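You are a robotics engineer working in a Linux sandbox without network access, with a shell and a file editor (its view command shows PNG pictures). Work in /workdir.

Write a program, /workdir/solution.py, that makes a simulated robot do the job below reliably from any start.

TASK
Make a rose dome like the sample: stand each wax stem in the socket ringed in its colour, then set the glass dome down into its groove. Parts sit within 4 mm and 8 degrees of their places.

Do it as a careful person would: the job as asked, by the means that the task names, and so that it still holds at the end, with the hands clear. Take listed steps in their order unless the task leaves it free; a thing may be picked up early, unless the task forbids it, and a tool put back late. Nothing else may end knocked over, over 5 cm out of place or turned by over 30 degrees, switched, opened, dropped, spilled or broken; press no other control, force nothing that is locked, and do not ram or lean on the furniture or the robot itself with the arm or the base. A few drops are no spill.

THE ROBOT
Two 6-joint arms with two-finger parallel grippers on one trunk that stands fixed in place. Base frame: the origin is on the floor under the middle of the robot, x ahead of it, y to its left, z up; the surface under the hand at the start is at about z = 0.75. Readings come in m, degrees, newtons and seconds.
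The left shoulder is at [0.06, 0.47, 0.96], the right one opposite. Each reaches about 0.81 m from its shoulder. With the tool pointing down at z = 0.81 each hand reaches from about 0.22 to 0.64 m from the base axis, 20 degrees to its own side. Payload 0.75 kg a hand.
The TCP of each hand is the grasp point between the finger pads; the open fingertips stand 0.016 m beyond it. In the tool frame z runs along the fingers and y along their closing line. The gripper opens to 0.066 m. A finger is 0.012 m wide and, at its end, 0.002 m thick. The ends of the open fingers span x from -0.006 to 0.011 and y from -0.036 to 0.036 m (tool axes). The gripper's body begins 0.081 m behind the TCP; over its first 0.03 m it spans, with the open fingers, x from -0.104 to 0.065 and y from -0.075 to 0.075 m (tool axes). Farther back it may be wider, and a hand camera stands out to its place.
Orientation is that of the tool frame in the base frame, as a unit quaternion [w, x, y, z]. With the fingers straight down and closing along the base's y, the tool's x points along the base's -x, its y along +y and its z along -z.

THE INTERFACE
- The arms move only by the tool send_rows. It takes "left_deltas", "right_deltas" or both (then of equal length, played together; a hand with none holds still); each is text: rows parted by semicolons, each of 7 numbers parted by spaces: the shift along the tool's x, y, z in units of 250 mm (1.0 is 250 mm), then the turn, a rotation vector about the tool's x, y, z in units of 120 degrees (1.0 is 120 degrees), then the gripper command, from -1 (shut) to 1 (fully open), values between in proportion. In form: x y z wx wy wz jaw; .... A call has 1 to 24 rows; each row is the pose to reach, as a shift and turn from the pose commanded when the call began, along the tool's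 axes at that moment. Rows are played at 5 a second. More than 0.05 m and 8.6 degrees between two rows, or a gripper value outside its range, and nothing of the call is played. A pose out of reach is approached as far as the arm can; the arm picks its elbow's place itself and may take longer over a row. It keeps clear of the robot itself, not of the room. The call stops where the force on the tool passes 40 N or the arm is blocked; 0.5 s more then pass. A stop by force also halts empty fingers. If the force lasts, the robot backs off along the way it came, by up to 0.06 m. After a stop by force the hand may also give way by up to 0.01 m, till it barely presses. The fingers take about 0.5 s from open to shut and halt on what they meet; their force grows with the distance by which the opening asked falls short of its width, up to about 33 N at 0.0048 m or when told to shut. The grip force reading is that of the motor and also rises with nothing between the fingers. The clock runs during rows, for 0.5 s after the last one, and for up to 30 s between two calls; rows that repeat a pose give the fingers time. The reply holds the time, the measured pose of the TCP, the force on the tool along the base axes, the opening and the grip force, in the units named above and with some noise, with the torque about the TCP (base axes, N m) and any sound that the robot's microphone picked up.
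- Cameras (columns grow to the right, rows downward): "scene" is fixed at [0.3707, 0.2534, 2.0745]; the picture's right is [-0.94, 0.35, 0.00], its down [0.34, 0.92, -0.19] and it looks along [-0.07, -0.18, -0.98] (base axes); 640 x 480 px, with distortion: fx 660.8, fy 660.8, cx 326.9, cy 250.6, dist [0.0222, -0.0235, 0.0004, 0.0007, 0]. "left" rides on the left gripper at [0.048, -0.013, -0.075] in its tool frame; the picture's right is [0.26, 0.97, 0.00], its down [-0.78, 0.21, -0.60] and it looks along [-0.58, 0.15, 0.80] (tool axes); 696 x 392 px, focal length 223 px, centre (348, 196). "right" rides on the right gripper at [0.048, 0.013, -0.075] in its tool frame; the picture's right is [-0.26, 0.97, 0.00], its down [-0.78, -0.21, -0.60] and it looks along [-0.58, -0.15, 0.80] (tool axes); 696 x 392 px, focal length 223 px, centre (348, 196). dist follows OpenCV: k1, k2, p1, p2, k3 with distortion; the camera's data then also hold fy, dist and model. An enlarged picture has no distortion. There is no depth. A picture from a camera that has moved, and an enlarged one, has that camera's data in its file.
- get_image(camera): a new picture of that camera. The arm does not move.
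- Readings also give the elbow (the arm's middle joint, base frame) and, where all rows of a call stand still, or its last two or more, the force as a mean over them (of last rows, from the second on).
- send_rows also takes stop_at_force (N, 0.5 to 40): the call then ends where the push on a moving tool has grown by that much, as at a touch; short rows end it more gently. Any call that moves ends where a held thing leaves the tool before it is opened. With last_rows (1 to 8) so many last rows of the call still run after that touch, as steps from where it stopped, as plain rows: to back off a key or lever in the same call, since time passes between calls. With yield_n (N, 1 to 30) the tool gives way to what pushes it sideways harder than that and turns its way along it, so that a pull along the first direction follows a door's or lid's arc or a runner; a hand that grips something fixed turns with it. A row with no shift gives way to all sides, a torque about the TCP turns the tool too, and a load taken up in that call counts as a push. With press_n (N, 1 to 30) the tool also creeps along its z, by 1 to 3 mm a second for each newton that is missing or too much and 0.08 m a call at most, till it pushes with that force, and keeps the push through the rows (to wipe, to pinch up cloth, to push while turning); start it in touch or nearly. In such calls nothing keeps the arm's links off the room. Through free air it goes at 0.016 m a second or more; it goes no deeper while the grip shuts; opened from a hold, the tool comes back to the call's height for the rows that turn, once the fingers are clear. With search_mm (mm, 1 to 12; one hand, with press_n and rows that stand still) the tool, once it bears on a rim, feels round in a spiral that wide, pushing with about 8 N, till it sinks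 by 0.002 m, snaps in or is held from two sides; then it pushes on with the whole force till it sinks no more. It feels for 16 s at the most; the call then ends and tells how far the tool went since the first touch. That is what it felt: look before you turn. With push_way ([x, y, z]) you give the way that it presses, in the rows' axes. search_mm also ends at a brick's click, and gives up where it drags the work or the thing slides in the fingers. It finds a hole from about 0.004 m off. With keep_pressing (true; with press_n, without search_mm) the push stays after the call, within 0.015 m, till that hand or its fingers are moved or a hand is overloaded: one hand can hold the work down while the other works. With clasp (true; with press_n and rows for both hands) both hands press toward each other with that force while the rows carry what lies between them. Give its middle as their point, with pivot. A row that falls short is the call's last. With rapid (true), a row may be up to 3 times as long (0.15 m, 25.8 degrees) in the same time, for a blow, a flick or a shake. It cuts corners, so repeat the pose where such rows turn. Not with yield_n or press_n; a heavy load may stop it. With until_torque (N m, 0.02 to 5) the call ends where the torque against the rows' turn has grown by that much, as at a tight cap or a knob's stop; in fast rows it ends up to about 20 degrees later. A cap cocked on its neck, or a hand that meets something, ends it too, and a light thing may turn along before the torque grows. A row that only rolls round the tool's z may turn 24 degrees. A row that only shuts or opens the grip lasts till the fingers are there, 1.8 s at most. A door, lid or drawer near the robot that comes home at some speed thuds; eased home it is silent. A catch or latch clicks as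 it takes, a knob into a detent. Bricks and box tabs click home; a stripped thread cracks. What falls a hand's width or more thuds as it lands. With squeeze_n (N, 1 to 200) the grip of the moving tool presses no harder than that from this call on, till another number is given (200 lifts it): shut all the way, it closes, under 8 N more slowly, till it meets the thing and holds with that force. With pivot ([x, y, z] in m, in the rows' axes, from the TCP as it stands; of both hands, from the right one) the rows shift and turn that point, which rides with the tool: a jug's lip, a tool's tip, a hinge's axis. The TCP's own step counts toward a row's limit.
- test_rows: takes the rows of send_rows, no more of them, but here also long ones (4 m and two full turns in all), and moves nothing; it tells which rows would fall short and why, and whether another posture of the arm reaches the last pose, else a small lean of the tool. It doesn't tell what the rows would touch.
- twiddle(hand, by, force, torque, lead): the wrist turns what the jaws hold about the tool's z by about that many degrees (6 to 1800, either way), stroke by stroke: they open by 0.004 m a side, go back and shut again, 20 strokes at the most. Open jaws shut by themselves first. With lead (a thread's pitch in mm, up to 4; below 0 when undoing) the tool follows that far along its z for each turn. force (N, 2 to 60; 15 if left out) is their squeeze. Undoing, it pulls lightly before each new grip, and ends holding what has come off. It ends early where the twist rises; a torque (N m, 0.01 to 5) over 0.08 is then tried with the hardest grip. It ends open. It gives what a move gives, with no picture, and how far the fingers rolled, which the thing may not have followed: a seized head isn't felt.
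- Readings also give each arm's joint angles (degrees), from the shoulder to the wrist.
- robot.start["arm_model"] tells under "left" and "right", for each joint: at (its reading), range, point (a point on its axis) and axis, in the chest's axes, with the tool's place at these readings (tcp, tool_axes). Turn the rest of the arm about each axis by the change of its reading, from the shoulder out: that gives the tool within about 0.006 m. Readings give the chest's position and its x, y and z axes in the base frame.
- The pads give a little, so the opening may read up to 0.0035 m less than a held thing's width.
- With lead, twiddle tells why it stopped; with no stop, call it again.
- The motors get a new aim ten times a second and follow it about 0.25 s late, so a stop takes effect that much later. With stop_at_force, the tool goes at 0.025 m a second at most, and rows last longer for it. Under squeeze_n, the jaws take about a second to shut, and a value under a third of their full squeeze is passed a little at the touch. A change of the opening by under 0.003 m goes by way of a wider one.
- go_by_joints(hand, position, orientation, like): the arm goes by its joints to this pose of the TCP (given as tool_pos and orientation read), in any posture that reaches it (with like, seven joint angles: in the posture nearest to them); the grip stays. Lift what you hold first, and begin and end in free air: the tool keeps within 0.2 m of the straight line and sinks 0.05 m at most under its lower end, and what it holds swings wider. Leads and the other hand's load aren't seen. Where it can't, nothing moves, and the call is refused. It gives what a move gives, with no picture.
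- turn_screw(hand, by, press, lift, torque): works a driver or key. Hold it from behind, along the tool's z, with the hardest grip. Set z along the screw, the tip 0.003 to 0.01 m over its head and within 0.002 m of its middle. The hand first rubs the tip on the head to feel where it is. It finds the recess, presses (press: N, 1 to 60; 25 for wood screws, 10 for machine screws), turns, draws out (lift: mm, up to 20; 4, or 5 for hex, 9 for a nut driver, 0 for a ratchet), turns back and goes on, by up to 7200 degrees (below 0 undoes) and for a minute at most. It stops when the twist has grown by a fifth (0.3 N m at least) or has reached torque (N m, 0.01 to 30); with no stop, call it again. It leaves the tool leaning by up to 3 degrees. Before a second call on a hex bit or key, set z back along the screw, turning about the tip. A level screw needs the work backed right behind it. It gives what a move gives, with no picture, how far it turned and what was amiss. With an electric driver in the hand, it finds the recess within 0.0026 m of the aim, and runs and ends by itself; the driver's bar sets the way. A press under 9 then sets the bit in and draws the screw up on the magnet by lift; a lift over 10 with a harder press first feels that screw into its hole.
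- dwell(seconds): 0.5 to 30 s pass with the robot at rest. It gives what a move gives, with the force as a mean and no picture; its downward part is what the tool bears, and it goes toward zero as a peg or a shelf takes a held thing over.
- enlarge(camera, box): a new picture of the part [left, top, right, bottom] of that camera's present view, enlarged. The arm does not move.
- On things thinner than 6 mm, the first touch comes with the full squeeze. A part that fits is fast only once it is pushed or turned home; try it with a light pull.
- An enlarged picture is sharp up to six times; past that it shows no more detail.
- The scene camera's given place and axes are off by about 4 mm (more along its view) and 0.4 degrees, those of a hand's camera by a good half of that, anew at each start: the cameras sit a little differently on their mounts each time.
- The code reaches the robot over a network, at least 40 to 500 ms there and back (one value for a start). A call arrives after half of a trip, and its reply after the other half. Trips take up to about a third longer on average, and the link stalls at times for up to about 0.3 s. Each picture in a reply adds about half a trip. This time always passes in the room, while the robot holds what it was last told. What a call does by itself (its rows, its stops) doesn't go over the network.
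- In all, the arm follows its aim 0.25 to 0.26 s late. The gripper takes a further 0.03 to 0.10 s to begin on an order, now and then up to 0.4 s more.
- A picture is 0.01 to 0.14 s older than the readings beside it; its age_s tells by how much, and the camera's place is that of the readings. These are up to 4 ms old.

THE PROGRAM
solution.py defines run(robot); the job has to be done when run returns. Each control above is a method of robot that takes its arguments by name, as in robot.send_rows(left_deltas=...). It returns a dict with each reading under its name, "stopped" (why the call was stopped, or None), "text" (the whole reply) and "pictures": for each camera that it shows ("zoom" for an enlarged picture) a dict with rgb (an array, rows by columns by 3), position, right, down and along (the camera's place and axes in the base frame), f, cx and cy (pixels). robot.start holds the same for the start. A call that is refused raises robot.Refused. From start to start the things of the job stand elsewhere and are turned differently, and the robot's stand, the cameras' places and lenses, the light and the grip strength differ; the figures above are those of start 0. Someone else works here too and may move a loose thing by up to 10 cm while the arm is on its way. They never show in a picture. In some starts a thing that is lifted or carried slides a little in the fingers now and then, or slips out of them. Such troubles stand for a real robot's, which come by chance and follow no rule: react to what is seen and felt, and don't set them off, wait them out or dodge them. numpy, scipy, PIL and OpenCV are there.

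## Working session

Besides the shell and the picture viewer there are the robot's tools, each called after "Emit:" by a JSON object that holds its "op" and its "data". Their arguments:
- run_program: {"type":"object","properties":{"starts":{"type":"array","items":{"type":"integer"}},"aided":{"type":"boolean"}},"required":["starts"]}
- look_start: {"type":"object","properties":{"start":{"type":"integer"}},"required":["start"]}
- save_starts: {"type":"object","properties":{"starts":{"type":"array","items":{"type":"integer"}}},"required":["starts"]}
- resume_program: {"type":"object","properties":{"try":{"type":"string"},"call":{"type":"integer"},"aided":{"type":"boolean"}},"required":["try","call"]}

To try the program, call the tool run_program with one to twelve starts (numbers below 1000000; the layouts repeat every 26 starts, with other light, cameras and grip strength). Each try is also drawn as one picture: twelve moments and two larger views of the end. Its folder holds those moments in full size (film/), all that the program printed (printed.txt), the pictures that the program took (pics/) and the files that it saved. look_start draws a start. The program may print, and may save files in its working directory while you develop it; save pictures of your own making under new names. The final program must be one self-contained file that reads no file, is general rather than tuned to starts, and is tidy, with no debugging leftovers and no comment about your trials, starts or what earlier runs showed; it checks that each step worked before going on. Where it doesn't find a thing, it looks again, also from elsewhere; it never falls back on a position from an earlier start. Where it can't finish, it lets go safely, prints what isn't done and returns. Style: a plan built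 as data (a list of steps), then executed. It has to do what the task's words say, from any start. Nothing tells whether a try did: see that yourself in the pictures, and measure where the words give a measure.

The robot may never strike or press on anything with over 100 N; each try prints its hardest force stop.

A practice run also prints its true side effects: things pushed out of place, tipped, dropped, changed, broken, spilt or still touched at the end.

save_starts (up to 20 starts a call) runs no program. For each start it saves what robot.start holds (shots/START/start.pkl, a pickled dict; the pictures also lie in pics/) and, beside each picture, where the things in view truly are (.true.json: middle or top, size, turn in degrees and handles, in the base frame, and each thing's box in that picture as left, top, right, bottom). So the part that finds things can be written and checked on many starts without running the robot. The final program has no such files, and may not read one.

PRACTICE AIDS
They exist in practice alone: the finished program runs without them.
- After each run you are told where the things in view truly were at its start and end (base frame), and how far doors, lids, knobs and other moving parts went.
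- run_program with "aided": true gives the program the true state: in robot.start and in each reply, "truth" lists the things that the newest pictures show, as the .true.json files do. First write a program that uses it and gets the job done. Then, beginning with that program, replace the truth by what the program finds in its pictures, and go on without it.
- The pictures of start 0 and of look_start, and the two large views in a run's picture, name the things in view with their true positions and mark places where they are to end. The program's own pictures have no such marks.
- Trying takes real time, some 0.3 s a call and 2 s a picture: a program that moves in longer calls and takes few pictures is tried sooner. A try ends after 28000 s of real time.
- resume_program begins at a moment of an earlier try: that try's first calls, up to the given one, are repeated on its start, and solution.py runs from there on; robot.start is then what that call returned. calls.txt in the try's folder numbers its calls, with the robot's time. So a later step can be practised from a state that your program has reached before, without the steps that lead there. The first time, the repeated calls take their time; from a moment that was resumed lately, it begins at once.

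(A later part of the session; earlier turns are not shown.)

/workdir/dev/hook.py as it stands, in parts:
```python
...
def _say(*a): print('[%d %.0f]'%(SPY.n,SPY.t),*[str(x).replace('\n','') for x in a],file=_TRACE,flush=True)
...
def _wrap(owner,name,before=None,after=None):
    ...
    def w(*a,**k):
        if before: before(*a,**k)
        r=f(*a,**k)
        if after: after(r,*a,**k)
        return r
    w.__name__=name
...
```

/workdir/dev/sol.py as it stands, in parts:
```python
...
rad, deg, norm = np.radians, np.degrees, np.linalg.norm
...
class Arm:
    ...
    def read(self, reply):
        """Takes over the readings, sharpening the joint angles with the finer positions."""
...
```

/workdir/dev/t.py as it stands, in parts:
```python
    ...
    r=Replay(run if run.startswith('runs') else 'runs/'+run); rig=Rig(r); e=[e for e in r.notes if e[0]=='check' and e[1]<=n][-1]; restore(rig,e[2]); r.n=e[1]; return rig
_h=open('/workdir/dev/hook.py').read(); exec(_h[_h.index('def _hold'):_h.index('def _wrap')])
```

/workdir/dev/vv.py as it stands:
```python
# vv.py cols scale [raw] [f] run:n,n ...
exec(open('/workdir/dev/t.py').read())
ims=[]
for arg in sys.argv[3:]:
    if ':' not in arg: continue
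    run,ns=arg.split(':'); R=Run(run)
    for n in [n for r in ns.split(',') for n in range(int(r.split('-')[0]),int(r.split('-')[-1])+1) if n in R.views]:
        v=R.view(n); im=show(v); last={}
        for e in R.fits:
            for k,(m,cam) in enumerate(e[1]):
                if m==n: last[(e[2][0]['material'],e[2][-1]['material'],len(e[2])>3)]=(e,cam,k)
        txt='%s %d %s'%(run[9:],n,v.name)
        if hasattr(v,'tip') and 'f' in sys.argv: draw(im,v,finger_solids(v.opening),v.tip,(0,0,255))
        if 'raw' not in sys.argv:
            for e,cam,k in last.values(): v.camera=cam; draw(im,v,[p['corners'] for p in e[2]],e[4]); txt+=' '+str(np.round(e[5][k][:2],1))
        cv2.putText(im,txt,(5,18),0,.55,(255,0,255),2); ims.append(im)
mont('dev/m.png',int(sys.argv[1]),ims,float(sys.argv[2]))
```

Emit:
{"op": "run_program", "data": {"starts": [28,29,30,31,33,34,35,37,42,43,47,50], "aided": true}}

```text
start 28: the program ran to its end; ended at 289 s after 168 calls; force stops 0; side effects: none; picture: runs/018_start28/film.png
truly, at the start (base frame, m): yellow wax rose stem middle [0.428, 0.423, 0.759], turned 109.0 degrees; pink wax rose stem middle [0.546, 0.33, 0.759], turned 17.0 degrees; red wax rose stem middle [0.591, 0.386, 0.759], turned -110.0 degrees; green leaf sprig middle [0.607, 0.183, 0.756], turned -172.0 degrees; green leaf sprig middle [0.341, 0.248, 0.756], turned 5.0 degrees; green leaf sprig middle [0.601, 0.254, 0.756], turned 96.0 degrees; glass dome middle [0.465, -0.086, 0.833], turned -143.0 degrees; walnut plinth middle [0.495, 0.08, 0.764], turned -90.0 degrees; drying block middle [0.46, 0.275, 0.762], turned -90.0 degrees; finished sample middle [0.489, -0.265, 0.838], turned -90.0 degrees; warming plate cord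 middle [0.699, -0.14, 0.757]
truly, at the end (base frame, m): yellow wax rose stem middle [0.428, 0.423, 0.759], turned 109.0 degrees; pink wax rose stem middle [0.546, 0.33, 0.759], turned 17.0 degrees; red wax rose stem middle [0.591, 0.386, 0.759], turned -110.0 degrees; green leaf sprig middle [0.607, 0.183, 0.756], turned -172.0 degrees; green leaf sprig middle [0.508, 0.055, 0.791], turned -111.0 degrees; green leaf sprig middle [0.601, 0.254, 0.756], turned 96.0 degrees; glass dome middle [0.465, -0.086, 0.833], turned -143.0 degrees; walnut plinth middle [0.495, 0.08, 0.764], turned -90.0 degrees; drying block middle [0.46, 0.275, 0.762], turned -90.0 degrees; finished sample middle [0.489, -0.265, 0.838], turned -90.0 degrees; fan button middle [0.804, 0.141, 0.779], slid to -0.0 (shut 0.0, open 0.002); warming plate cord middle [0.699, -0.14, 0.757]; blue hand fan middle [0.825, 0.147, 0.768], turned -74.0 degrees; warming plate middle [0.788, 0.363, 0.804], turned -88.0 degrees; fan rotor middle [0.873, 0.161, 0.768], turned to 0.0 degrees (shut 0.0, open 360.0)
truly, parts that move: fan button slides from 0 (shut) to 2 (open) mm: -0 at the start, -0 to -0 on the way, -0 at the end; fan rotor turns from 0 (shut) to 360 (open) degrees: 0 at the start, 0 to 0 on the way, 0 at the end; dial turns from 0 (shut) to 355 (open) degrees: 0 at the start, 0 to 0 on the way, 0 at the end; top drawer unit drawer slides from 0 (shut) to 535 (open) mm: 0 at the start, 0 to 0 on the way, 0 at the end
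r(r,*a,**k)
              ~~~~~^^^^^^^^^^
  File "solution.py", line 2053, in <lambda>
    _wrap(None,'stands_in_socket',None,lambda r,v,s,*a:_say('  stands',s.name,r))
                                                                       ^^^^^^
AttributeError: 'str' object has no attribute 'name'

real 468 s, cpu 41 s

start 29: the program ran to its end; ended at 236 s after 168 calls; force stops 0; side effects: none; picture: runs/018_start29/film.png
truly, at the start (base frame, m): yellow wax rose stem middle [0.292, 0.279, 0.773], turned -89.0 degrees; pink wax rose stem middle [0.256, -0.1, 0.759], turned -168.0 degrees; red wax rose stem middle [0.532, 0.109, 0.759], turned -12.0 degrees; green leaf sprig middle [0.269, 0.032, 0.756], turned 77.0 degrees; green leaf sprig middle [0.469, 0.094, 0.756], turned 145.0 degrees; green leaf sprig middle [0.284, -0.02, 0.756], turned -82.0 degrees; glass dome middle [0.343, -0.219, 0.833], turned -85.0 degrees; walnut plinth middle [0.395, -0.02, 0.764], turned -90.0 degrees; drying block middle [0.328, 0.193, 0.762], turned -81.0 degrees; finished sample middle [0.389, -0.365, 0.838], turned -90.0 degrees; warming plate cord middle [0.599, -0.24, 0.757]; warming plate middle [0.688, 0.263, 0.804], turned -88.0 degrees
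truly, at the end (base frame, m): yellow wax rose stem middle [0.292, 0.279, 0.773], turned -89.0 degrees; pink wax rose stem middle [0.256, -0.1, 0.759], turned -168.0 degrees; red wax rose stem middle [0.532, 0.109, 0.759], turned -12.0 degrees; green leaf sprig middle [0.269, 0.032, 0.756], turned 77.0 degrees; green leaf sprig middle [0.41, -0.045, 0.791], turned -37.0 degrees; green leaf sprig middle [0.284, -0.02, 0.756], turned -82.0 degrees; glass dome middle [0.343, -0.219, 0.833], turned -85.0 degrees; walnut plinth middle [0.395, -0.02, 0.764], turned -90.0 degrees; drying block middle [0.328, 0.193, 0.762], turned -81.0 degrees; fan button middle [0.704, 0.041, 0.779], slid to -0.0 (shut 0.0, open 0.002); blue hand fan middle [0.725, 0.047, 0.768], turned -74.0 degrees; warming plate cord middle [0.599, -0.24, 0.757]; warming plate middle [0.688, 0.263, 0.804], turned -88.0 degrees; fan rotor middle [0.773, 0.061, 0.768], turned to 0.0 degrees (shut 0.0, open 360.0); finished sample middle [0.389, -0.365, 0.838], turned -90.0 degrees
truly, parts that move: fan button slides from 0 (shut) to 2 (open) mm: -0 at the start, -0 to -0 on the way, -0 at the end; fan rotor turns from 0 (shut) to 360 (open) degrees: 0 at the start, 0 to 0 on the way, 0 at the end; dial turns from 0 (shut) to 355 (open) degrees: 0 at the start, 0 to 0 on the way, 0 at the end; wick case lid turns from 0 (shut) to 125 (open) degrees: -0 at the start, -0 to -0 on the way, -0 at the end; sprung tweezer leaf turns from 0 (shut) to 6 (open) degrees: -0 at the start, -0 to -0 on the way, -0 at the end; hot plate knob turns from 0 (shut) to 240 (open) degrees: 0 at the start, 0 to 0 on the way, 0 at the end; top drawer unit drawer slides from 0 (shut) to 535 (open) mm: 0 at the start, 0 to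 0 on the way, 0 at the end
r(r,*a,**k)
              ~~~~~^^^^^^^^^^
  File "solution.py", line 2053, in <lambda>
    _wrap(None,'stands_in_socket',None,lambda r,v,s,*a:_say('  stands',s.name,r))
                                                                       ^^^^^^
AttributeError: 'str' object has no attribute 'name'

real 439 s, cpu 48 s

start 30: the program ran to its end; ended at 280 s after 193 calls; force stops 0; side effects: none; picture: runs/018_start30/film.png
truly, at the start (base frame, m): yellow wax rose stem middle [0.388, 0.029, 0.759], turned -78.0 degrees; pink wax rose stem middle [0.636, 0.132, 0.759], turned -24.0 degrees; red wax rose stem middle [0.589, -0.098, 0.759], turned 39.0 degrees; green leaf sprig middle [0.491, 0.112, 0.756], turned 105.0 degrees; green leaf sprig middle [0.605, 0.273, 0.756], turned -124.0 degrees; green leaf sprig middle [0.455, 0.374, 0.756], turned -11.0 degrees; glass dome middle [0.433, -0.171, 0.833], turned -41.0 degrees; finished sample middle [0.489, -0.315, 0.838], turned -90.0 degrees; walnut plinth middle [0.495, 0.03, 0.764], turned -90.0 degrees
truly, at the end (base frame, m): yellow wax rose stem middle [0.388, 0.029, 0.759], turned -78.0 degrees; pink wax rose stem middle [0.636, 0.132, 0.759], turned -24.0 degrees; red wax rose stem middle [0.589, -0.098, 0.759], turned 39.0 degrees; green leaf sprig middle [0.491, 0.112, 0.756], turned 105.0 degrees; green leaf sprig middle [0.605, 0.273, 0.756], turned -124.0 degrees; green leaf sprig middle [0.508, 0.005, 0.791], turned -104.0 degrees; glass dome middle [0.433, -0.171, 0.833], turned -41.0 degrees; walnut plinth middle [0.495, 0.03, 0.764], turned -90.0 degrees; drying block middle [0.46, 0.225, 0.762], turned -90.0 degrees; finished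 sample middle [0.489, -0.315, 0.838], turned -90.0 degrees; warming plate cord middle [0.699, -0.19, 0.757]; fan button middle [0.804, 0.091, 0.779], slid to -0.0 (shut 0.0, open 0.002); blue hand fan middle [0.825, 0.097, 0.768], turned -74.0 degrees; warming plate middle [0.788, 0.313, 0.804], turned -88.0 degrees; fan rotor middle [0.873, 0.111, 0.768], turned to 0.0 degrees (shut 0.0, open 360.0)
truly, parts that move: fan button slides from 0 (shut) to 2 (open) mm: -0 at the start, -0 to -0 on the way, -0 at the end; fan rotor turns from 0 (shut) to 360 (open) degrees: 0 at the start, 0 to 0 on the way, 0 at the end; dial turns from 0 (shut) to 355 (open) degrees: 0 at the start, 0 to 0 on the way, 0 at the end; sprung tweezer leaf turns from 0 (shut) to 6 (open) degrees: -0 at the start, -0 to -0 on the way, -0 at the end; top drawer unit drawer slides from 0 (shut) to 535 (open) mm: 0 at the start, 0 to 0 on the way, 0 at the end
r(r,*a,**k)
              ~~~~~^^^^^^^^^^
  File "solution.py", line 2053, in <lambda>
    _wrap(None,'stands_in_socket',None,lambda r,v,s,*a:_say('  stands',s.name,r))
                                                                       ^^^^^^
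AttributeError: 'str' object has no attribute 'name'

real 469 s, cpu 45 s

start 31: the program ran to its end; ended at 275 s after 168 calls; force stops 0; side effects: none; picture: runs/018_start31/film.png
truly, at the start (base frame, m): yellow wax rose stem middle [0.412, 0.383, 0.759], turned -104.0 degrees; pink wax rose stem middle [0.508, 0.342, 0.759], turned 65.0 degrees; red wax rose stem middle [0.498, 0.206, 0.759], turned -143.0 degrees; green leaf sprig middle [0.331, 0.109, 0.756], turned 83.0 degrees; green leaf sprig middle [0.236, 0.169, 0.753], turned -20.0 degrees; green leaf sprig middle [0.295, -0.01, 0.756], turned -72.0 degrees; glass dome middle [0.398, -0.145, 0.833], turned 23.0 degrees; walnut plinth middle [0.395, 0.03, 0.764], turned -90.0 degrees; drying block middle [0.36, 0.225, 0.762], turned -90.0 degrees; finished sample middle [0.389, -0.315, 0.838], turned -90.0 degrees; warming plate middle [0.688, 0.313, 0.804], turned -88.0 degrees
truly, at the end (base frame, m): yellow wax rose stem middle [0.412, 0.383, 0.759], turned -104.0 degrees; pink wax rose stem middle [0.508, 0.342, 0.759], turned 65.0 degrees; red wax rose stem middle [0.498, 0.206, 0.759], turned -143.0 degrees; green leaf sprig middle [0.406, 0.053, 0.791], turned -176.0 degrees; green leaf sprig middle [0.236, 0.169, 0.753], turned -20.0 degrees; green leaf sprig middle [0.295, -0.01, 0.756], turned -72.0 degrees; glass dome middle [0.398, -0.145, 0.833], turned 23.0 degrees; walnut plinth middle [0.395, 0.03, 0.764], turned -90.0 degrees; drying block middle [0.36, 0.225, 0.762], turned -90.0 degrees; fan button middle [0.704, 0.091, 0.779], slid to -0.0 (shut 0.0, open 0.002); blue hand fan middle [0.725, 0.097, 0.768], turned -74.0 degrees; warming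 plate middle [0.688, 0.313, 0.804], turned -88.0 degrees; fan rotor middle [0.773, 0.111, 0.768], turned to 0.0 degrees (shut 0.0, open 360.0); warming plate cord middle [0.599, -0.19, 0.757]; finished sample middle [0.389, -0.315, 0.838], turned -90.0 degrees
truly, parts that move: fan button slides from 0 (shut) to 2 (open) mm: -0 at the start, -0 to -0 on the way, -0 at the end; fan rotor turns from 0 (shut) to 360 (open) degrees: 0 at the start, 0 to 0 on the way, 0 at the end; dial turns from 0 (shut) to 355 (open) degrees: 0 at the start, 0 to 0 on the way, 0 at the end
r(r,*a,**k)
              ~~~~~^^^^^^^^^^
  File "solution.py", line 2053, in <lambda>
    _wrap(None,'stands_in_socket',None,lambda r,v,s,*a:_say('  stands',s.name,r))
                                                                       ^^^^^^
AttributeError: 'str' object has no attribute 'name'

real 455 s, cpu 44 s

start 33: the program ran to its end; ended at 298 s after 166 calls; force stops 0; side effects: none; picture: runs/018_start33/film.png
truly, at the start (base frame, m): yellow wax rose stem middle [0.421, 0.24, 0.773], turned -101.0 degrees; pink wax rose stem middle [0.26, 0.207, 0.759], turned 162.0 degrees; red wax rose stem middle [0.272, -0.11, 0.759], turned 178.0 degrees; green leaf sprig middle [0.384, 0.07, 0.756], turned 132.0 degrees; green leaf sprig middle [0.519, 0.051, 0.756], turned 104.0 degrees; green leaf sprig middle [0.292, 0.014, 0.756], turned -5.0 degrees; glass dome middle [0.37, -0.195, 0.833], turned -34.0 degrees; drying block middle [0.36, 0.175, 0.762], turned -90.0 degrees; walnut plinth middle [0.395, -0.02, 0.764], turned -90.0 degrees; finished sample middle [0.389, -0.365, 0.838], turned -90.0 degrees; warming plate cord middle [0.599, -0.24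, 0.757]; warming plate middle [0.688, 0.263, 0.804], turned -88.0 degrees
truly, at the end (base frame, m): yellow wax rose stem middle [0.421, 0.24, 0.773], turned -101.0 degrees; pink wax rose stem middle [0.26, 0.207, 0.759], turned 162.0 degrees; red wax rose stem middle [0.272, -0.11, 0.759], turned 178.0 degrees; green leaf sprig middle [0.384, 0.07, 0.756], turned 132.0 degrees; green leaf sprig middle [0.519, 0.051, 0.756], turned 104.0 degrees; green leaf sprig middle [0.407, 0.003, 0.791], turned -156.0 degrees; glass dome middle [0.37, -0.195, 0.833], turned -34.0 degrees; walnut plinth middle [0.395, -0.02, 0.764], turned -90.0 degrees; drying block middle [0.36, 0.175, 0.762], turned -90.0 degrees; fan button middle [0.704, 0.041, 0.779], slid to -0.0 (shut 0.0, open 0.002); blue hand fan middle [0.725, 0.047, 0.768], turned -74.0 degrees; warming plate middle [0.688, 0.263, 0.804], turned -88.0 degrees; fan rotor middle [0.773, 0.061, 0.768], turned to 0.0 degrees (shut 0.0, open 360.0); warming plate cord middle [0.599, -0.24, 0.757]; finished sample middle [0.389, -0.365, 0.838], turned -90.0 degrees
truly, parts that move: fan button slides from 0 (shut) to 2 (open) mm: -0 at the start, -0 to -0 on the way, -0 at the end; fan rotor turns from 0 (shut) to 360 (open) degrees: 0 at the start, 0 to 0 on the way, 0 at the end; dial turns from 0 (shut) to 355 (open) degrees: 0 at the start, 0 to 0 on the way, 0 at the end; wick case lid turns from 0 (shut) to 125 (open) degrees: -0 at the start, -0 to -0 on the way, -0 at the end; sprung tweezer leaf turns from 0 (shut) to 6 (open) degrees: -0 at the start, -0 to -0 on the way, -0 at the end; hot plate knob turns from 0 (shut) to 240 (open) degrees: 0 at the start, 0 to 0 on the way, 0 at the end
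r(r,*a,**k)
              ~~~~~^^^^^^^^^^
  File "solution.py", line 2053, in <lambda>
    _wrap(None,'stands_in_socket',None,lambda r,v,s,*a:_say('  stands',s.name,r))
                                                                       ^^^^^^
AttributeError: 'str' object has no attribute 'name'

real 476 s, cpu 45 s

start 34: the program ran to its end; ended at 258 s after 157 calls; force stops 0; side effects: none; picture: runs/018_start34/film.png
truly, at the start (base frame, m): yellow wax rose stem middle [0.594, 0.206, 0.759], turned -125.0 degrees; pink wax rose stem middle [0.401, 0.069, 0.759], turned 4.0 degrees; red wax rose stem middle [0.34, 0.266, 0.754], turned 89.0 degrees; green leaf sprig middle [0.465, 0.4, 0.756], turned -128.0 degrees; green leaf sprig middle [0.608, -0.033, 0.756], turned -154.0 degrees; green leaf sprig middle [0.373, -0.053, 0.756], turned 173.0 degrees; glass dome middle [0.533, -0.17, 0.833], turned 166.0 degrees; drying block middle [0.46, 0.225, 0.762], turned -90.0 degrees; walnut plinth middle [0.495, 0.03, 0.764], turned -90.0 degrees; warming plate middle [0.788, 0.313, 0.804], turned -88.0 degrees
truly, at the end (base frame, m): yellow wax rose stem middle [0.594, 0.206, 0.759], turned -125.0 degrees; pink wax rose stem middle [0.401, 0.069, 0.759], turned 4.0 degrees; red wax rose stem middle [0.34, 0.266, 0.754], turned 89.0 degrees; green leaf sprig middle [0.465, 0.4, 0.756], turned -128.0 degrees; green leaf sprig middle [0.608, -0.033, 0.756], turned -154.0 degrees; green leaf sprig middle [0.51, 0.055, 0.791], turned 58.0 degrees; glass dome middle [0.533, -0.17, 0.833], turned 166.0 degrees; walnut plinth middle [0.495, 0.03, 0.764], turned -90.0 degrees; drying block middle [0.46, 0.225, 0.762], turned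 -90.0 degrees; warming plate cord middle [0.699, -0.19, 0.757]; finished sample middle [0.489, -0.315, 0.838], turned -90.0 degrees; blue hand fan middle [0.825, 0.097, 0.768], turned -74.0 degrees; warming plate middle [0.788, 0.313, 0.804], turned -88.0 degrees; fan rotor middle [0.873, 0.111, 0.768], turned to 0.0 degrees (shut 0.0, open 360.0); top drawer unit drawer middle [0.608, -0.33, 0.554], slid to 0.0 (shut 0.0, open 0.535)
truly, parts that move: fan button slides from 0 (shut) to 2 (open) mm: -0 at the start, -0 to -0 on the way, -0 at the end; fan rotor turns from 0 (shut) to 360 (open) degrees: 0 at the start, 0 to 0 on the way, 0 at the end; dial turns from 0 (shut) to 355 (open) degrees: 0 at the start, 0 to 0 on the way, 0 at the end; top drawer unit drawer slides from 0 (shut) to 535 (open) mm: 0 at the start, 0 to 0 on the way, 0 at the end
r(r,*a,**k)
              ~~~~~^^^^^^^^^^
  File "solution.py", line 2053, in <lambda>
    _wrap(None,'stands_in_socket',None,lambda r,v,s,*a:_say('  stands',s.name,r))
                                                                       ^^^^^^
AttributeError: 'str' object has no attribute 'name'

real 430 s, cpu 49 s

start 35: the program ran to its end; ended at 269 s after 179 calls; force stops 0; side effects: none; picture: runs/018_start35/film.png
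truly, at the start (base frame, m): yellow wax rose stem middle [0.358, 0.263, 0.759], turned -174.0 degrees; pink wax rose stem middle [0.38, 0.178, 0.759], turned -19.0 degrees; red wax rose stem middle [0.356, 0.093, 0.757], turned 57.0 degrees; green leaf sprig middle [0.657, 0.254, 0.756], turned -161.0 degrees; green leaf sprig middle [0.568, 0.341, 0.756], turned -100.0 degrees; green leaf sprig middle [0.569, 0.135, 0.756], turned 53.0 degrees; glass dome middle [0.521, -0.199, 0.833], turned 129.0 degrees; walnut plinth middle [0.495, -0.02, 0.764], turned -90.0 degrees; drying block middle [0.46, 0.175, 0.762], turned -90.0 degrees; finished sample middle [0.489, -0.365, 0.838], turned -90.0 degrees
truly, at the end (base frame, m): yellow wax rose stem middle [0.358, 0.263, 0.759], turned -174.0 degrees; pink wax rose stem middle [0.38, 0.178, 0.759], turned -19.0 degrees; red wax rose stem middle [0.356, 0.093, 0.757], turned 57.0 degrees; green leaf sprig middle [0.657, 0.254, 0.756], turned -161.0 degrees; green leaf sprig middle [0.568, 0.341, 0.756], turned -100.0 degrees; green leaf sprig middle [0.511, -0.043, 0.791], turned 0.0 degrees; glass dome middle [0.456, -0.144, 0.833], turned 153.0 degrees; walnut plinth middle [0.495, -0.02, 0.764], turned -90.0 degrees; drying block middle [0.46, 0.175, 0.762], turned -90.0 degrees; finished sample middle [0.489, -0.365, 0.838], turned -90.0 degrees; warming plate cord middle [0.699, -0.24, 0.757]; fan button middle [0.804, 0.041, 0.779], slid to -0.0 (shut 0.0, open 0.002); blue hand fan middle [0.825, 0.047, 0.768], turned -74.0 degrees; warming plate middle [0.788, 0.263, 0.804], turned -88.0 degrees; fan rotor middle [0.873, 0.061, 0.768], turned to 0.0 degrees (shut 0.0, open 360.0)
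truly, parts that move: fan button slides from 0 (shut) to 2 (open) mm: -0 at the start, -0 to -0 on the way, -0 at the end; fan rotor turns from 0 (shut) to 360 (open) degrees: 0 at the start, 0 to 0 on the way, 0 at the end; dial turns from 0 (shut) to 355 (open) degrees: 0 at the start, 0 to 0 on the way, 0 at the end; top drawer unit drawer slides from 0 (shut) to 535 (open) mm: 0 at the start, 0 to 0 on the way, 0 at the end
r(r,*a,**k)
              ~~~~~^^^^^^^^^^
  File "solution.py", line 2053, in <lambda>
    _wrap(None,'stands_in_socket',None,lambda r,v,s,*a:_say('  stands',s.name,r))
                                                                       ^^^^^^
AttributeError: 'str' object has no attribute 'name'

real 514 s, cpu 61 s

start 37: the program ran to its end; ended at 239 s after 170 calls; force stops 0; side effects: none; picture: runs/018_start37/film.png
truly, at the start (base frame, m): yellow wax rose stem middle [0.416, 0.276, 0.759], turned -123.0 degrees; pink wax rose stem middle [0.431, 0.282, 0.759], turned -20.0 degrees; red wax rose stem middle [0.503, 0.421, 0.759], turned -39.0 degrees; green leaf sprig middle [0.646, 0.162, 0.756], turned 134.0 degrees; green leaf sprig middle [0.47, -0.079, 0.756], turned -30.0 degrees; green leaf sprig middle [0.424, -0.011, 0.756], turned 49.0 degrees; glass dome middle [0.626, -0.136, 0.833], turned 100.0 degrees; drying block middle [0.51, 0.225, 0.762], turned -90.0 degrees; walnut plinth middle [0.545, 0.03, 0.764], turned -90.0 degrees; finished sample middle [0.539, -0.315, 0.838], turned -90.0 degrees
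truly, at the end (base frame, m): yellow wax rose stem middle [0.416, 0.276, 0.759], turned -123.0 degrees; pink wax rose stem middle [0.431, 0.282, 0.759], turned -20.0 degrees; red wax rose stem middle [0.503, 0.421, 0.759], turned -39.0 degrees; green leaf sprig middle [0.646, 0.162, 0.756], turned 134.0 degrees; green leaf sprig middle [0.47, -0.079, 0.756], turned -30.0 degrees; green leaf sprig middle [0.558, 0.051, 0.791], turned -88.0 degrees; glass dome middle [0.626, -0.136, 0.833], turned 100.0 degrees; walnut plinth middle [0.545, 0.03, 0.764], turned -90.0 degrees; drying block middle [0.51, 0.225, 0.762], turned -90.0 degrees; finished sample middle [0.539, -0.315, 0.838], turned -90.0 degrees; warming plate cord middle [0.749, -0.19, 0.757]; fan button middle [0.854, 0.091, 0.779], slid to -0.0 (shut 0.0, open 0.002); blue hand fan middle [0.875, 0.097, 0.768], turned -74.0 degrees; warming plate middle [0.838, 0.313, 0.804], turned -88.0 degrees; fan rotor middle [0.923, 0.111, 0.768], turned to 0.0 degrees (shut 0.0, open 360.0)
truly, parts that move: fan button slides from 0 (shut) to 2 (open) mm: -0 at the start, -0 to -0 on the way, -0 at the end; fan rotor turns from 0 (shut) to 360 (open) degrees: 0 at the start, 0 to 0 on the way, 0 at the end; sprung tweezer leaf turns from 0 (shut) to 6 (open) degrees: -0 at the start, -0 to -0 on the way, -0 at the end; dial turns from 0 (shut) to 355 (open) degrees: 0 at the start, 0 to 0 on the way, 0 at the end; top drawer unit drawer slides from 0 (shut) to 535 (open) mm: 0 at the start, 0 to 0 on the way, 0 at the end
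r(r,*a,**k)
              ~~~~~^^^^^^^^^^
  File "solution.py", line 2053, in <lambda>
    _wrap(None,'stands_in_socket',None,lambda r,v,s,*a:_say('  stands',s.name,r))
                                                                       ^^^^^^
AttributeError: 'str' object has no attribute 'name'

real 422 s, cpu 51 s

start 42: the program ran to its end; ended at 237 s after 168 calls; force stops 0; side effects: none; picture: runs/018_start42/film.png
truly, at the start (base frame, m): yellow wax rose stem middle [0.272, 0.0, 0.759], turned 161.0 degrees; pink wax rose stem middle [0.265, 0.225, 0.759], turned 18.0 degrees; red wax rose stem middle [0.42, -0.194, 0.759], turned 6.0 degrees; green leaf sprig middle [0.54, 0.189, 0.756], turned 144.0 degrees; green leaf sprig middle [0.553, 0.052, 0.756], turned 166.0 degrees; green leaf sprig middle [0.487, 0.307, 0.756], turned -7.0 degrees; glass dome middle [0.329, -0.207, 0.833], turned 98.0 degrees; walnut plinth middle [0.395, -0.02, 0.764], turned -90.0 degrees; drying block middle [0.36, 0.175, 0.762], turned -90.0 degrees; finished sample middle [0.389, -0.365, 0.838], turned -90.0 degrees; warming plate cord middle [0.599, -0.24, 0.757]; fan button middle [0.704, 0.041, 0.779], slid to -0.0 (shut 0.0, open 0.002); warming plate middle [0.688, 0.263, 0.804], turned -88.0 degrees
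truly, at the end (base frame, m): yellow wax rose stem middle [0.272, 0.0, 0.759], turned 161.0 degrees; pink wax rose stem middle [0.265, 0.225, 0.759], turned 18.0 degrees; red wax rose stem middle [0.42, -0.194, 0.759], turned 6.0 degrees; green leaf sprig middle [0.407, 0.003, 0.791], turned 164.0 degrees; green leaf sprig middle [0.553, 0.052, 0.756], turned 166.0 degrees; green leaf sprig middle [0.487, 0.307, 0.756], turned -7.0 degrees; glass dome middle [0.329, -0.207, 0.833], turned 98.0 degrees; walnut plinth middle [0.395, -0.02, 0.764], turned -90.0 degrees; drying block middle [0.36, 0.175, 0.762], turned -90.0 degrees; fan button middle [0.704, 0.041, 0.779], slid to -0.0 (shut 0.0, open 0.002); blue hand fan middle [0.725, 0.047, 0.768], turned -74.0 degrees; warming plate middle [0.688, 0.263, 0.804], turned -88.0 degrees; fan rotor middle [0.773, 0.061, 0.768], turned to 0.0 degrees (shut 0.0, open 360.0); warming plate cord middle [0.599, -0.24, 0.757]; finished sample middle [0.389, -0.365, 0.838], turned -90.0 degrees
truly, parts that move: fan button slides from 0 (shut) to 2 (open) mm: -0 at the start, -0 to -0 on the way, -0 at the end; fan rotor turns from 0 (shut) to 360 (open) degrees: 0 at the start, 0 to 0 on the way, 0 at the end; dial turns from 0 (shut) to 355 (open) degrees: 0 at the start, 0 to 0 on the way, 0 at the end
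r(r,*a,**k)
              ~~~~~^^^^^^^^^^
  File "solution.py", line 2053, in <lambda>
    _wrap(None,'stands_in_socket',None,lambda r,v,s,*a:_say('  stands',s.name,r))
                                                                       ^^^^^^
AttributeError: 'str' object has no attribute 'name'

real 419 s, cpu 44 s

start 43: the program ran to its end; ended at 234 s after 163 calls; force stops 0; side effects: none; picture: runs/018_start43/film.png
truly, at the start (base frame, m): yellow wax rose stem middle [0.512, 0.119, 0.759], turned 67.0 degrees; pink wax rose stem middle [0.276, 0.136, 0.759], turned 134.0 degrees; red wax rose stem middle [0.411, 0.162, 0.779], turned -62.0 degrees; green leaf sprig middle [0.247, 0.221, 0.756], turned -20.0 degrees; green leaf sprig middle [0.289, 0.031, 0.756], turned 86.0 degrees; green leaf sprig middle [0.486, -0.13, 0.756], turned 153.0 degrees; glass dome middle [0.321, -0.222, 0.833], turned -81.0 degrees; walnut plinth middle [0.395, -0.02, 0.764], turned -90.0 degrees; drying block middle [0.365, 0.165, 0.762], turned -90.0 degrees; finished sample middle [0.389, -0.365, 0.838], turned -90.0 degrees; warming plate cord middle [0.599, -0.24, 0.757]
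truly, at the end (base frame, m): yellow wax rose stem middle [0.512, 0.119, 0.759], turned 67.0 degrees; pink wax rose stem middle [0.276, 0.136, 0.759], turned 134.0 degrees; red wax rose stem middle [0.411, 0.162, 0.779], turned -62.0 degrees; green leaf sprig middle [0.247, 0.221, 0.756], turned -20.0 degrees; green leaf sprig middle [0.289, 0.031, 0.756], turned 86.0 degrees; green leaf sprig middle [0.409, -0.042, 0.791], turned 43.0 degrees; glass dome middle [0.321, -0.222, 0.833], turned -81.0 degrees; walnut plinth middle [0.395, -0.02, 0.764], turned -90.0 degrees; warming plate cord middle [0.599, -0.24, 0.757]; finished sample middle [0.389, -0.365, 0.838], turned -90.0 degrees; drying block middle [0.365, 0.165, 0.762], turned -90.0 degrees; blue hand fan middle [0.725, 0.047, 0.768], turned -74.0 degrees; fan rotor middle [0.773, 0.061, 0.768], turned to 0.0 degrees (shut 0.0, open 360.0); dial middle [0.7, -0.39, 0.798], turned to 0.0 degrees (shut 0.0, open 355.0); warming plate middle [0.688, 0.263, 0.804], turned -88.0 degrees
truly, parts that move: fan rotor turns from 0 (shut) to 360 (open) degrees: 0 at the start, 0 to 0 on the way, 0 at the end; fan button slides from 0 (shut) to 2 (open) mm: -0 at the start, -0 to -0 on the way, -0 at the end; dial turns from 0 (shut) to 355 (open) degrees: 0 at the start, 0 to 0 on the way, 0 at the end; wick case lid turns from 0 (shut) to 125 (open) degrees: -0 at the start, -0 to -0 on the way, -0 at the end
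r(r,*a,**k)
              ~~~~~^^^^^^^^^^
  File "solution.py", line 2053, in <lambda>
    _wrap(None,'stands_in_socket',None,lambda r,v,s,*a:_say('  stands',s.name,r))
                                                                       ^^^^^^
AttributeError: 'str' object has no attribute 'name'

real 417 s, cpu 44 s

start 47: the program ran to its end; ended at 228 s after 165 calls; force stops 0; side effects: none; picture: runs/018_start47/film.png
truly, at the start (base frame, m): yellow wax rose stem middle [0.309, 0.302, 0.759], turned -80.0 degrees; pink wax rose stem middle [0.303, -0.034, 0.769], turned -74.0 degrees; red wax rose stem middle [0.268, 0.131, 0.759], turned -5.0 degrees; green leaf sprig middle [0.348, -0.101, 0.756], turned 3.0 degrees; green leaf sprig middle [0.531, 0.01, 0.756], turned -150.0 degrees; green leaf sprig middle [0.27, 0.226, 0.756], turned -16.0 degrees; glass dome middle [0.338, -0.216, 0.833], turned 29.0 degrees; walnut plinth middle [0.395, -0.02, 0.764], turned -90.0 degrees; finished sample middle [0.389, -0.365, 0.838], turned -90.0 degrees; drying block middle [0.36, 0.175, 0.762], turned -90.0 degrees; warming plate cord middle [0.599, -0.24, 0.757]; warming plate middle [0.688, 0.263, 0.804], turned -88.0 degrees
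truly, at the end (base frame, m): yellow wax rose stem middle [0.309, 0.302, 0.759], turned -80.0 degrees; pink wax rose stem middle [0.303, -0.034, 0.769], turned -74.0 degrees; red wax rose stem middle [0.249, 0.135, 0.759], turned 150.0 degrees; green leaf sprig middle [0.348, -0.101, 0.756], turned 3.0 degrees; green leaf sprig middle [0.531, 0.01, 0.756], turned -150.0 degrees; green leaf sprig middle [0.411, 0.002, 0.791], turned -19.0 degrees; glass dome middle [0.338, -0.216, 0.833], turned 29.0 degrees; walnut plinth middle [0.395, -0.02, 0.764], turned -90.0 degrees; drying block middle [0.36, 0.175, 0.762], turned -90.0 degrees; finished sample middle [0.389, -0.365, 0.838], turned -90.0 degrees; warming plate cord middle [0.599, -0.24, 0.757]; fan button middle [0.704, 0.041, 0.779], slid to -0.0 (shut 0.0, open 0.002); dial middle [0.7, -0.39, 0.798], turned to 0.0 degrees (shut 0.0, open 355.0); blue hand fan middle [0.725, 0.047, 0.768], turned -74.0 degrees; kitchen timer middle [0.7, -0.39, 0.767], turned -90.0 degrees; warming plate middle [0.688, 0.263, 0.804], turned -88.0 degrees
truly, parts that move: fan button slides from 0 (shut) to 2 (open) mm: -0 at the start, -0 to -0 on the way, -0 at the end; dial turns from 0 (shut) to 355 (open) degrees: 0 at the start, 0 to 0 on the way, 0 at the end; fan rotor turns from 0 (shut) to 360 (open) degrees: 0 at the start, 0 to 0 on the way, 0 at the end
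r(r,*a,**k)
              ~~~~~^^^^^^^^^^
  File "solution.py", line 2053, in <lambda>
    _wrap(None,'stands_in_socket',None,lambda r,v,s,*a:_say('  stands',s.name,r))
                                                                       ^^^^^^
AttributeError: 'str' object has no attribute 'name'

real 420 s, cpu 48 s

start 50: the program ran to its end; ended at 268 s after 161 calls; force stops 0; side effects: none; picture: runs/018_start50/film.png
truly, at the start (base frame, m): yellow wax rose stem middle [0.583, 0.39, 0.759], turned -179.0 degrees; pink wax rose stem middle [0.392, 0.351, 0.759], turned 82.0 degrees; red wax rose stem middle [0.411, -0.146, 0.759], turned 7.0 degrees; green leaf sprig middle [0.371, -0.032, 0.756], turned 31.0 degrees; green leaf sprig middle [0.633, 0.141, 0.756], turned -179.0 degrees; green leaf sprig middle [0.388, 0.086, 0.756], turned -151.0 degrees; glass dome middle [0.537, -0.139, 0.833], turned -45.0 degrees; drying block middle [0.46, 0.225, 0.762], turned -90.0 degrees; walnut plinth middle [0.495, 0.03, 0.764], turned -90.0 degrees; finished sample middle [0.489, -0.315, 0.838], turned -90.0 degrees
truly, at the end (base frame, m): yellow wax rose stem middle [0.583, 0.39, 0.759], turned -179.0 degrees; pink wax rose stem middle [0.392, 0.351, 0.759], turned 82.0 degrees; red wax rose stem middle [0.43, -0.14, 0.759], turned -149.0 degrees; green leaf sprig middle [0.51, 0.005, 0.791], turned -48.0 degrees; green leaf sprig middle [0.633, 0.141, 0.756], turned -179.0 degrees; green leaf sprig middle [0.388, 0.086, 0.756], turned -151.0 degrees; glass dome middle [0.537, -0.139, 0.833], turned -45.0 degrees; walnut plinth middle [0.495, 0.03, 0.764], turned -90.0 degrees; drying block middle [0.46, 0.225,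 0.762], turned -90.0 degrees; warming plate middle [0.788, 0.313, 0.804], turned -88.0 degrees; finished sample middle [0.489, -0.315, 0.838], turned -90.0 degrees; warming plate cord middle [0.699, -0.19, 0.757]; fan button middle [0.804, 0.091, 0.779], slid to -0.0 (shut 0.0, open 0.002); blue hand fan middle [0.825, 0.097, 0.768], turned -74.0 degrees; fan rotor middle [0.873, 0.111, 0.768], turned to 0.0 degrees (shut 0.0, open 360.0); grey petal veiner middle [0.804, 0.535, 0.764], turned -83.0 degrees
truly, parts that move: fan button slides from 0 (shut) to 2 (open) mm: -0 at the start, -0 to -0 on the way, -0 at the end; fan rotor turns from 0 (shut) to 360 (open) degrees: 0 at the start, 0 to 0 on the way, 0 at the end; dial turns from 0 (shut) to 355 (open) degrees: 0 at the start, 0 to 0 on the way, 0 at the end; top drawer unit drawer slides from 0 (shut) to 535 (open) mm: 0 at the start, 0 to 0 on the way, 0 at the end
r(r,*a,**k)
              ~~~~~^^^^^^^^^^
  File "solution.py", line 2053, in <lambda>
    _wrap(None,'stands_in_socket',None,lambda r,v,s,*a:_say('  stands',s.name,r))
                                                                       ^^^^^^
AttributeError: 'str' object has no attribute 'name'

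real 453 s, cpu 49 s
```

```bash
cd /workdir; python3 - <<'EOF'
s=open('/workdir/dev/hook.py').read()
s=s.replace("lambda r,v,s,*a:_say('  stands',s.name,r)","lambda r,b,s,*a:_say('  stands',s,r)")
s=s.replace("""        if before: before(*a,**k)
        r=f(*a,**k)
        if after: after(r,*a,**k)
""","""        try: before and before(*a,**k)
        except Exception as e: _say('HOOK',name,repr(e))
        r=f(*a,**k)
        try: after and after(r,*a,**k)
        except Exception as e: _say('HOOK',name,repr(e))
""")
open('/workdir/dev/hook.py','w').write(s)
EOF
grep -H -E "setback|STOPPED|SOUND|sink False|sighted False" runs/018*/trace.txt | cut -c1-170; for d in runs/018*; do echo $d $(grep measure $d/trace.txt | tail -1 | cut -c30-) $(grep -E "sighted" $d/trace.txt | cut -d' ' -f7-14); done
```

```text
runs/018_start30/trace.txt:[169 253]   sink False
runs/018_start35/trace.txt:[148 222]   sighted False lean 66 place 17.2 bite 2.1 y 0.0 foot [-8.8  4.  30.6] tilt [-0.1 -0.4]
runs/018_start28 em d [0.3 0.1 0.2] 0.5 z 10.4 [0.2 0.8] lean 67 place 16.7 bite 2.7 y -0.1 lean 66 place 17.1 bite 3.4 y -0.0
runs/018_start29 em d [ 0.4 -0.2 0.1] 0.6 z 10.1 [0.2 0.9] lean 66 place 17.8 bite 2.7 y 0.1 lean 66 place 17.4 bite 2.2 y 0.2
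runs/018_start30 em d [ 0.3 -0.1 0.2] 0.5 z 10.7 [0.2 0.8] lean 69 place 16.4 bite 2.3 y 0.2 lean 69 place 16.5 bite 2.5 y 0.6 lean 69 place 17.1 bite 2.5 y 0.7
runs/018_start31 em d [ 0.2 -0.5 -0.4] 0.5 z 9.6 [0.2 0.8] lean 67 place 16.7 bite 3.0 y 0.2 lean 67 place 16.6 bite 3.2 y -0.1
runs/018_start33 em d [0.3 0. 0.1] 0.6 z 10.5 [0.2 1. ] lean 67 place 16.1 bite 3.1 y 0.2 lean 67 place 16.2 bite 3.4 y 0.2
runs/018_start34 em d [0.3 0. 1.9] 0.4 z 12.4 [0.3 0.4] lean 66 place 14.1 bite 3.6 y 0.2 lean 67 place 14.1 bite 3.6 y 0.1
runs/018_start35 em d [ 0.4 -0.1 0.5] 0.5 z 10.5 [0.3 1. ] lean 66 place 17.2 bite 2.1 y 0.0 lean 67 place 16.8 bite 2.0 y 0.2 lean 67 place 16.8 bite 2.3 y 0.1
runs/018_start37 em d [-0. 0.3 0.1] 0.7 z 10.3 [0.2 1. ] lean 67 place 16.9 bite 1.4 y 0.1 lean 67 place 16.7 bite 1.4 y 0.2
runs/018_start42 em d [ 0.4 -0.3 0.1] 0.6 z 10.3 [0.2 1. ] lean 67 place 18.8 bite 1.4 y 0.2 lean 67 place 18.6 bite 1.2 y 0.0
runs/018_start43 em d [ 0.2 -0.1 -0.8] 1.0 z 9.4 [0.2 0.8] lean 66 place 17.0 bite 2.8 y -0.1 lean 66 place 17.4 bite 3.2 y 0.0
runs/018_start47 em d [-0.1 0.5 -0.1] 2.5 z 9.8 [0.2 1. ] lean 68 place 16.6 bite 3.9 y -0.0 lean 69 place 16.6 bite 4.1 y -0.1
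runs/018_start50 em d [ 0.1 -0.3 0.2] 0.8 z 10.5 [0.2 1. ] lean 67 place 15.1 bite 1.5 y -0.2 lean 67 place 15.0 bite 1.9 y -0.2
```

```bash
cd /workdir; awk '/ pick /{f=1} f' runs/018_start30/trace.txt | cut -c1-150 | head -38; for s in 37 42 50; do awk '/ pick /{f=1} f' runs/018_start$s/trace.txt | cut -c1-150 | head -6; grep measure runs/018_start$s/trace.txt | head -1; done; python3 dev/vv.py 3 0.7 018_start35:143-148 018_start42:118-123 018_start37:118-125
```

```text
[124 185]  pick green stem direct left cost 1.01 open 16 lean 66 place 16.0 bite 3.7 y 0.0 roll 0 q [14 31 98  1 61  2]
[132 197]       glide [1.3 0.2 0.5] 
[132 197]       settle [1.3 0.2 0.5] 
[133 199]       glide [1.3 0.4 1.8] 
[137 205]       glide [ 0.   0.1 -0.5] 
[137 205]   held lean 66 place 16.1 bite 2.9 y 0.0 0.003
[138 206] REFUSED go_by_joints it found no way there; nothing moved
[149 230]     plinth right [-0.2  0.2  0.2] 0.1 [1. 1. 1. 1. 1. 1. 1.]
[155 235]     plinth left [-0.3  0.6  0.9] -0.4 [0.  0.3 1.  1.  1.  1.  0.8]
[155 235]    measure green stem d [-0.1  0.4 -0.5] 3.2 z 58.2 [0.8 0.9 1.  0.8]
[155 235]   sighted True lean 69 place 16.4 bite 2.3 y 0.2 foot [-0.9 16.5 29.6] tilt [ 2.3 -2.8]
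[156 238]       glide [ 0.   1.6 -1. ] foot [0.  1.7 9. ] tilt [-0.  -0.3]
[159 241]     plinth right [-0.3  0.2 -0.5] 0.1 [1.  0.6 1.  0.  1.  1.  1. ]
[165 246]     plinth left [-0.9  1.1 -0.1] -0.8 [0.  0.  1.  1.  1.  0.9 0.8]
[165 246]    measure green stem d [ 0.2  0.4 -0.1] 0.3 z 37.4 [1.  0.8 0.5 0.9]
[165 246]   sighted True lean 69 place 16.5 bite 2.5 y 0.6 foot [0.2 1.1 9.1] tilt [-0.3 -0.4]
[166 248]       glide [ 0.2  1.  -1. ] foot [0.2 1.  2. ] tilt [ 0.  -0.2]
[168 251]       settle [ 0.1 -0.  -0.3] foot [ 0.1 -0.   2.7] tilt [0.1 0. ]
[169 253]       glide [-0.3  0.4  3.7] foot [-0.3  0.3 -2.3] tilt [-0.1  0.1]
[169 253]   sink False
[170 254]       glide [ 0.4 -0.2  0.1] foot [ 0.4 -0.4 10.4] tilt [-0.5  0.1]
[171 256]       glide [-0.5 -0.2 -1. ] foot [-0.5 -0.2  9. ] tilt [0.2 0. ]
[174 258]     plinth right [-0.6 -0.2 -0.3] -0.2 [1. 0. 1. 0. 1. 1. 1.]
[180 263]     plinth left [-1.   0.4  0.5] -0.5 [0.  0.  1.  1.  1.  0.9 0.8]
[180 263]    measure green stem d [ 0.1  0.2 -0.5] 0.2 z 38.3 [1.  0.9 0.6 1. ]
[180 263]   sighted True lean 69 place 17.1 bite 2.5 y 0.7 foot [-0.3  0.   9.8] tilt [ 0.1 -0.1]
[181 265]       glide [-1.1  0.7 -0.3] foot [-1.1  0.7  2.7] tilt [ 0.2 -0.3]
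[182 267]       settle [-0.6  0.2 -0.7] foot [-0.6  0.3  2.3] tilt [-0.  -0.2]
[183 268]       glide [-0.5  0.3 -0.4] foot [-0.5  0.3 -6.4] tilt [-0.1 -0.1]
[184 270]       glide [-0.3  0.1 -0.2] foot [ -0.2   0.2 -10.2] tilt [-0.1 -0.2]
[184 270]   sink True
[188 277]       glide [-0.5 -0.3 -0.6] 
[190 278]     plinth right [-0.6 -0.1 -0.2] 0.2 [1. 1. 1. 1. 1. 1. 1.]
[192 280]    measure green stem d [ 0.3 -0.1  0.2] 0.5 z 10.7 [0.2 0.8]
[192 280] Traceback (most recent call last): |   File "solution.py", line 2064, in run |     try: _run(SPY) |          ~~~~^^^^^ |   File "solution.py
[122 175]  pick green stem direct left cost 1.66 open 16 lean 66 place 18.0 bite 2.3 y 0.0 roll 10 q [  48   50   61 -166  -52    0]
[128 184]       glide [-0.3  0.5  0.1] 
[128 184]       settle [-0.3  0.5  0.1] 
[129 186]       glide [0.9 1.3 2.8] 
[133 192]       glide [-0.4  0.8 -1.6] 
[133 192]   held lean 66 place 17.4 bite 1.1 y 0.0 0.0024
[122 175]    measure green stem d [ 0.2 -0.3 -0.1] 1.0 z 1.9 [1. 1. 1. 1.]
[120 168]  pick green stem direct left cost 2.43 open 11 lean 66 place 18.0 bite 1.8 y 0.0 roll 20 q [ 33  36  90 -16  34 -87]
[127 177]       glide [-2.1  0.1 -1.4] 
[128 178]       settle [ 0.8 -0.9  0.6] 
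[129 180]       glide [-1.5 -1.2  2.3] 
[133 186]       glide [-1.5  0.1 -2.7] 
[133 186]   held lean 66 place 19.8 bite 2.0 y 0.0 0.0027
[120 168]    measure green stem d [-0.8 -1.2 -0.2] 1.7 z 1.8 [1.  1.  1.  0.9]
[117 194]  pick green stem direct right cost 1.07 open 16 lean 66 place 16.0 bite 3.3 y 0.0 roll 0 q [ 60  53  55 -12  79 -53]
[122 203]       glide [0.5 1.7 1.8] 
[124 206]       settle [1.5 0.3 2.3] 
[125 207]       glide [-0.7  0.5  2.8] 
[129 214]       glide [ 0.4 -0.1 -1.9] 
[129 214]   held lean 66 place 15.7 bite 2.1 y 0.0 0.0028
[117 194]    measure green stem d [-0.4 -0.9 -0.3] 2.4 z 1.7 [1.  1.  1.  0.9]
```

View /workdir/dev/m.png

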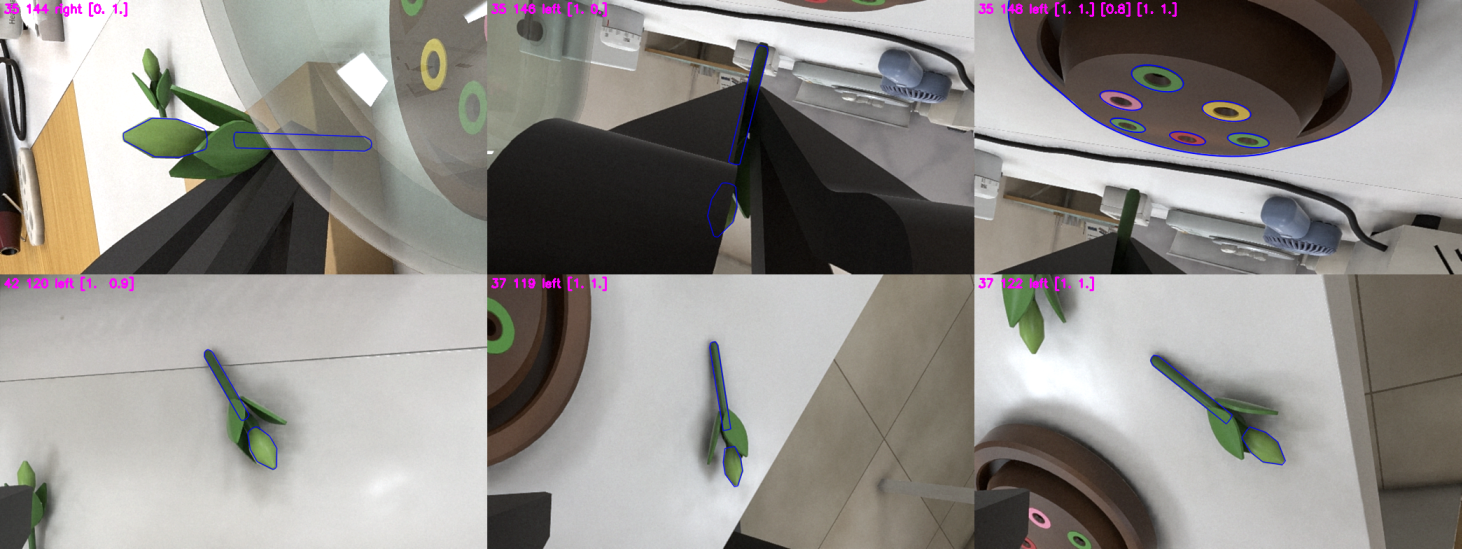

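```bash
cd /workdir; cat > dev/moves.py <<'EOF'
import sys,glob,pickle,numpy as np
np.set_printoptions(precision=3,suppress=True)
for run in sorted(sum((glob.glob('runs/'+a) for a in sys.argv[1:]),[])):
    LOG=[e for e in pickle.load(open(run+'/log.pkl','rb'))[0] if not isinstance(e[2],str)]; last={}
    for n,(name,kw,r) in enumerate(LOG):
        T=r.get('truth') or []
        for t in T:
            k=t['name']
            if not any(w in k for w in('rose','dome','plinth','block','sample')): continue
            c=np.array(t['centre']); tc=[np.array(r[h+'_tool_pos']) if h+'_tool_pos' in r else np.zeros(3) for h in('left','right')]
            if k in last and np.linalg.norm(c-last[k][1])>.012 and abs(c[2]-last[k][1][2])<.003 and min(np.linalg.norm(x-c) for x in tc)>.08:
                m,c0=last[k]; p=LOG[m][2]
                print(run,k,m,n,name,'t',p.get('t'),r.get('t'),c0,'->',c,'tcp-old before',[np.array(p.get(h+'_tool_pos',c0))-c0 for h in('left','right')],'after',[x-c0 for x in tc])
            last[k]=(n,c)
EOF
python3 dev/moves.py '018*' '017*' '016*' | sed 's/array//g'
```

```text
Traceback (most recent call last):
  File "/workdir/dev/moves.py", line 4, in <module>
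    LOG=[e for e in pickle.load(open(run+'/log.pkl','rb'))[0] if not isinstance(e[2],str)]; last={}
                                ~~~~^^^^^^^^^^^^^^^^^^^^^
FileNotFoundError: [Errno 2] No such file or directory: 'runs/016_start12/log.pkl'
```

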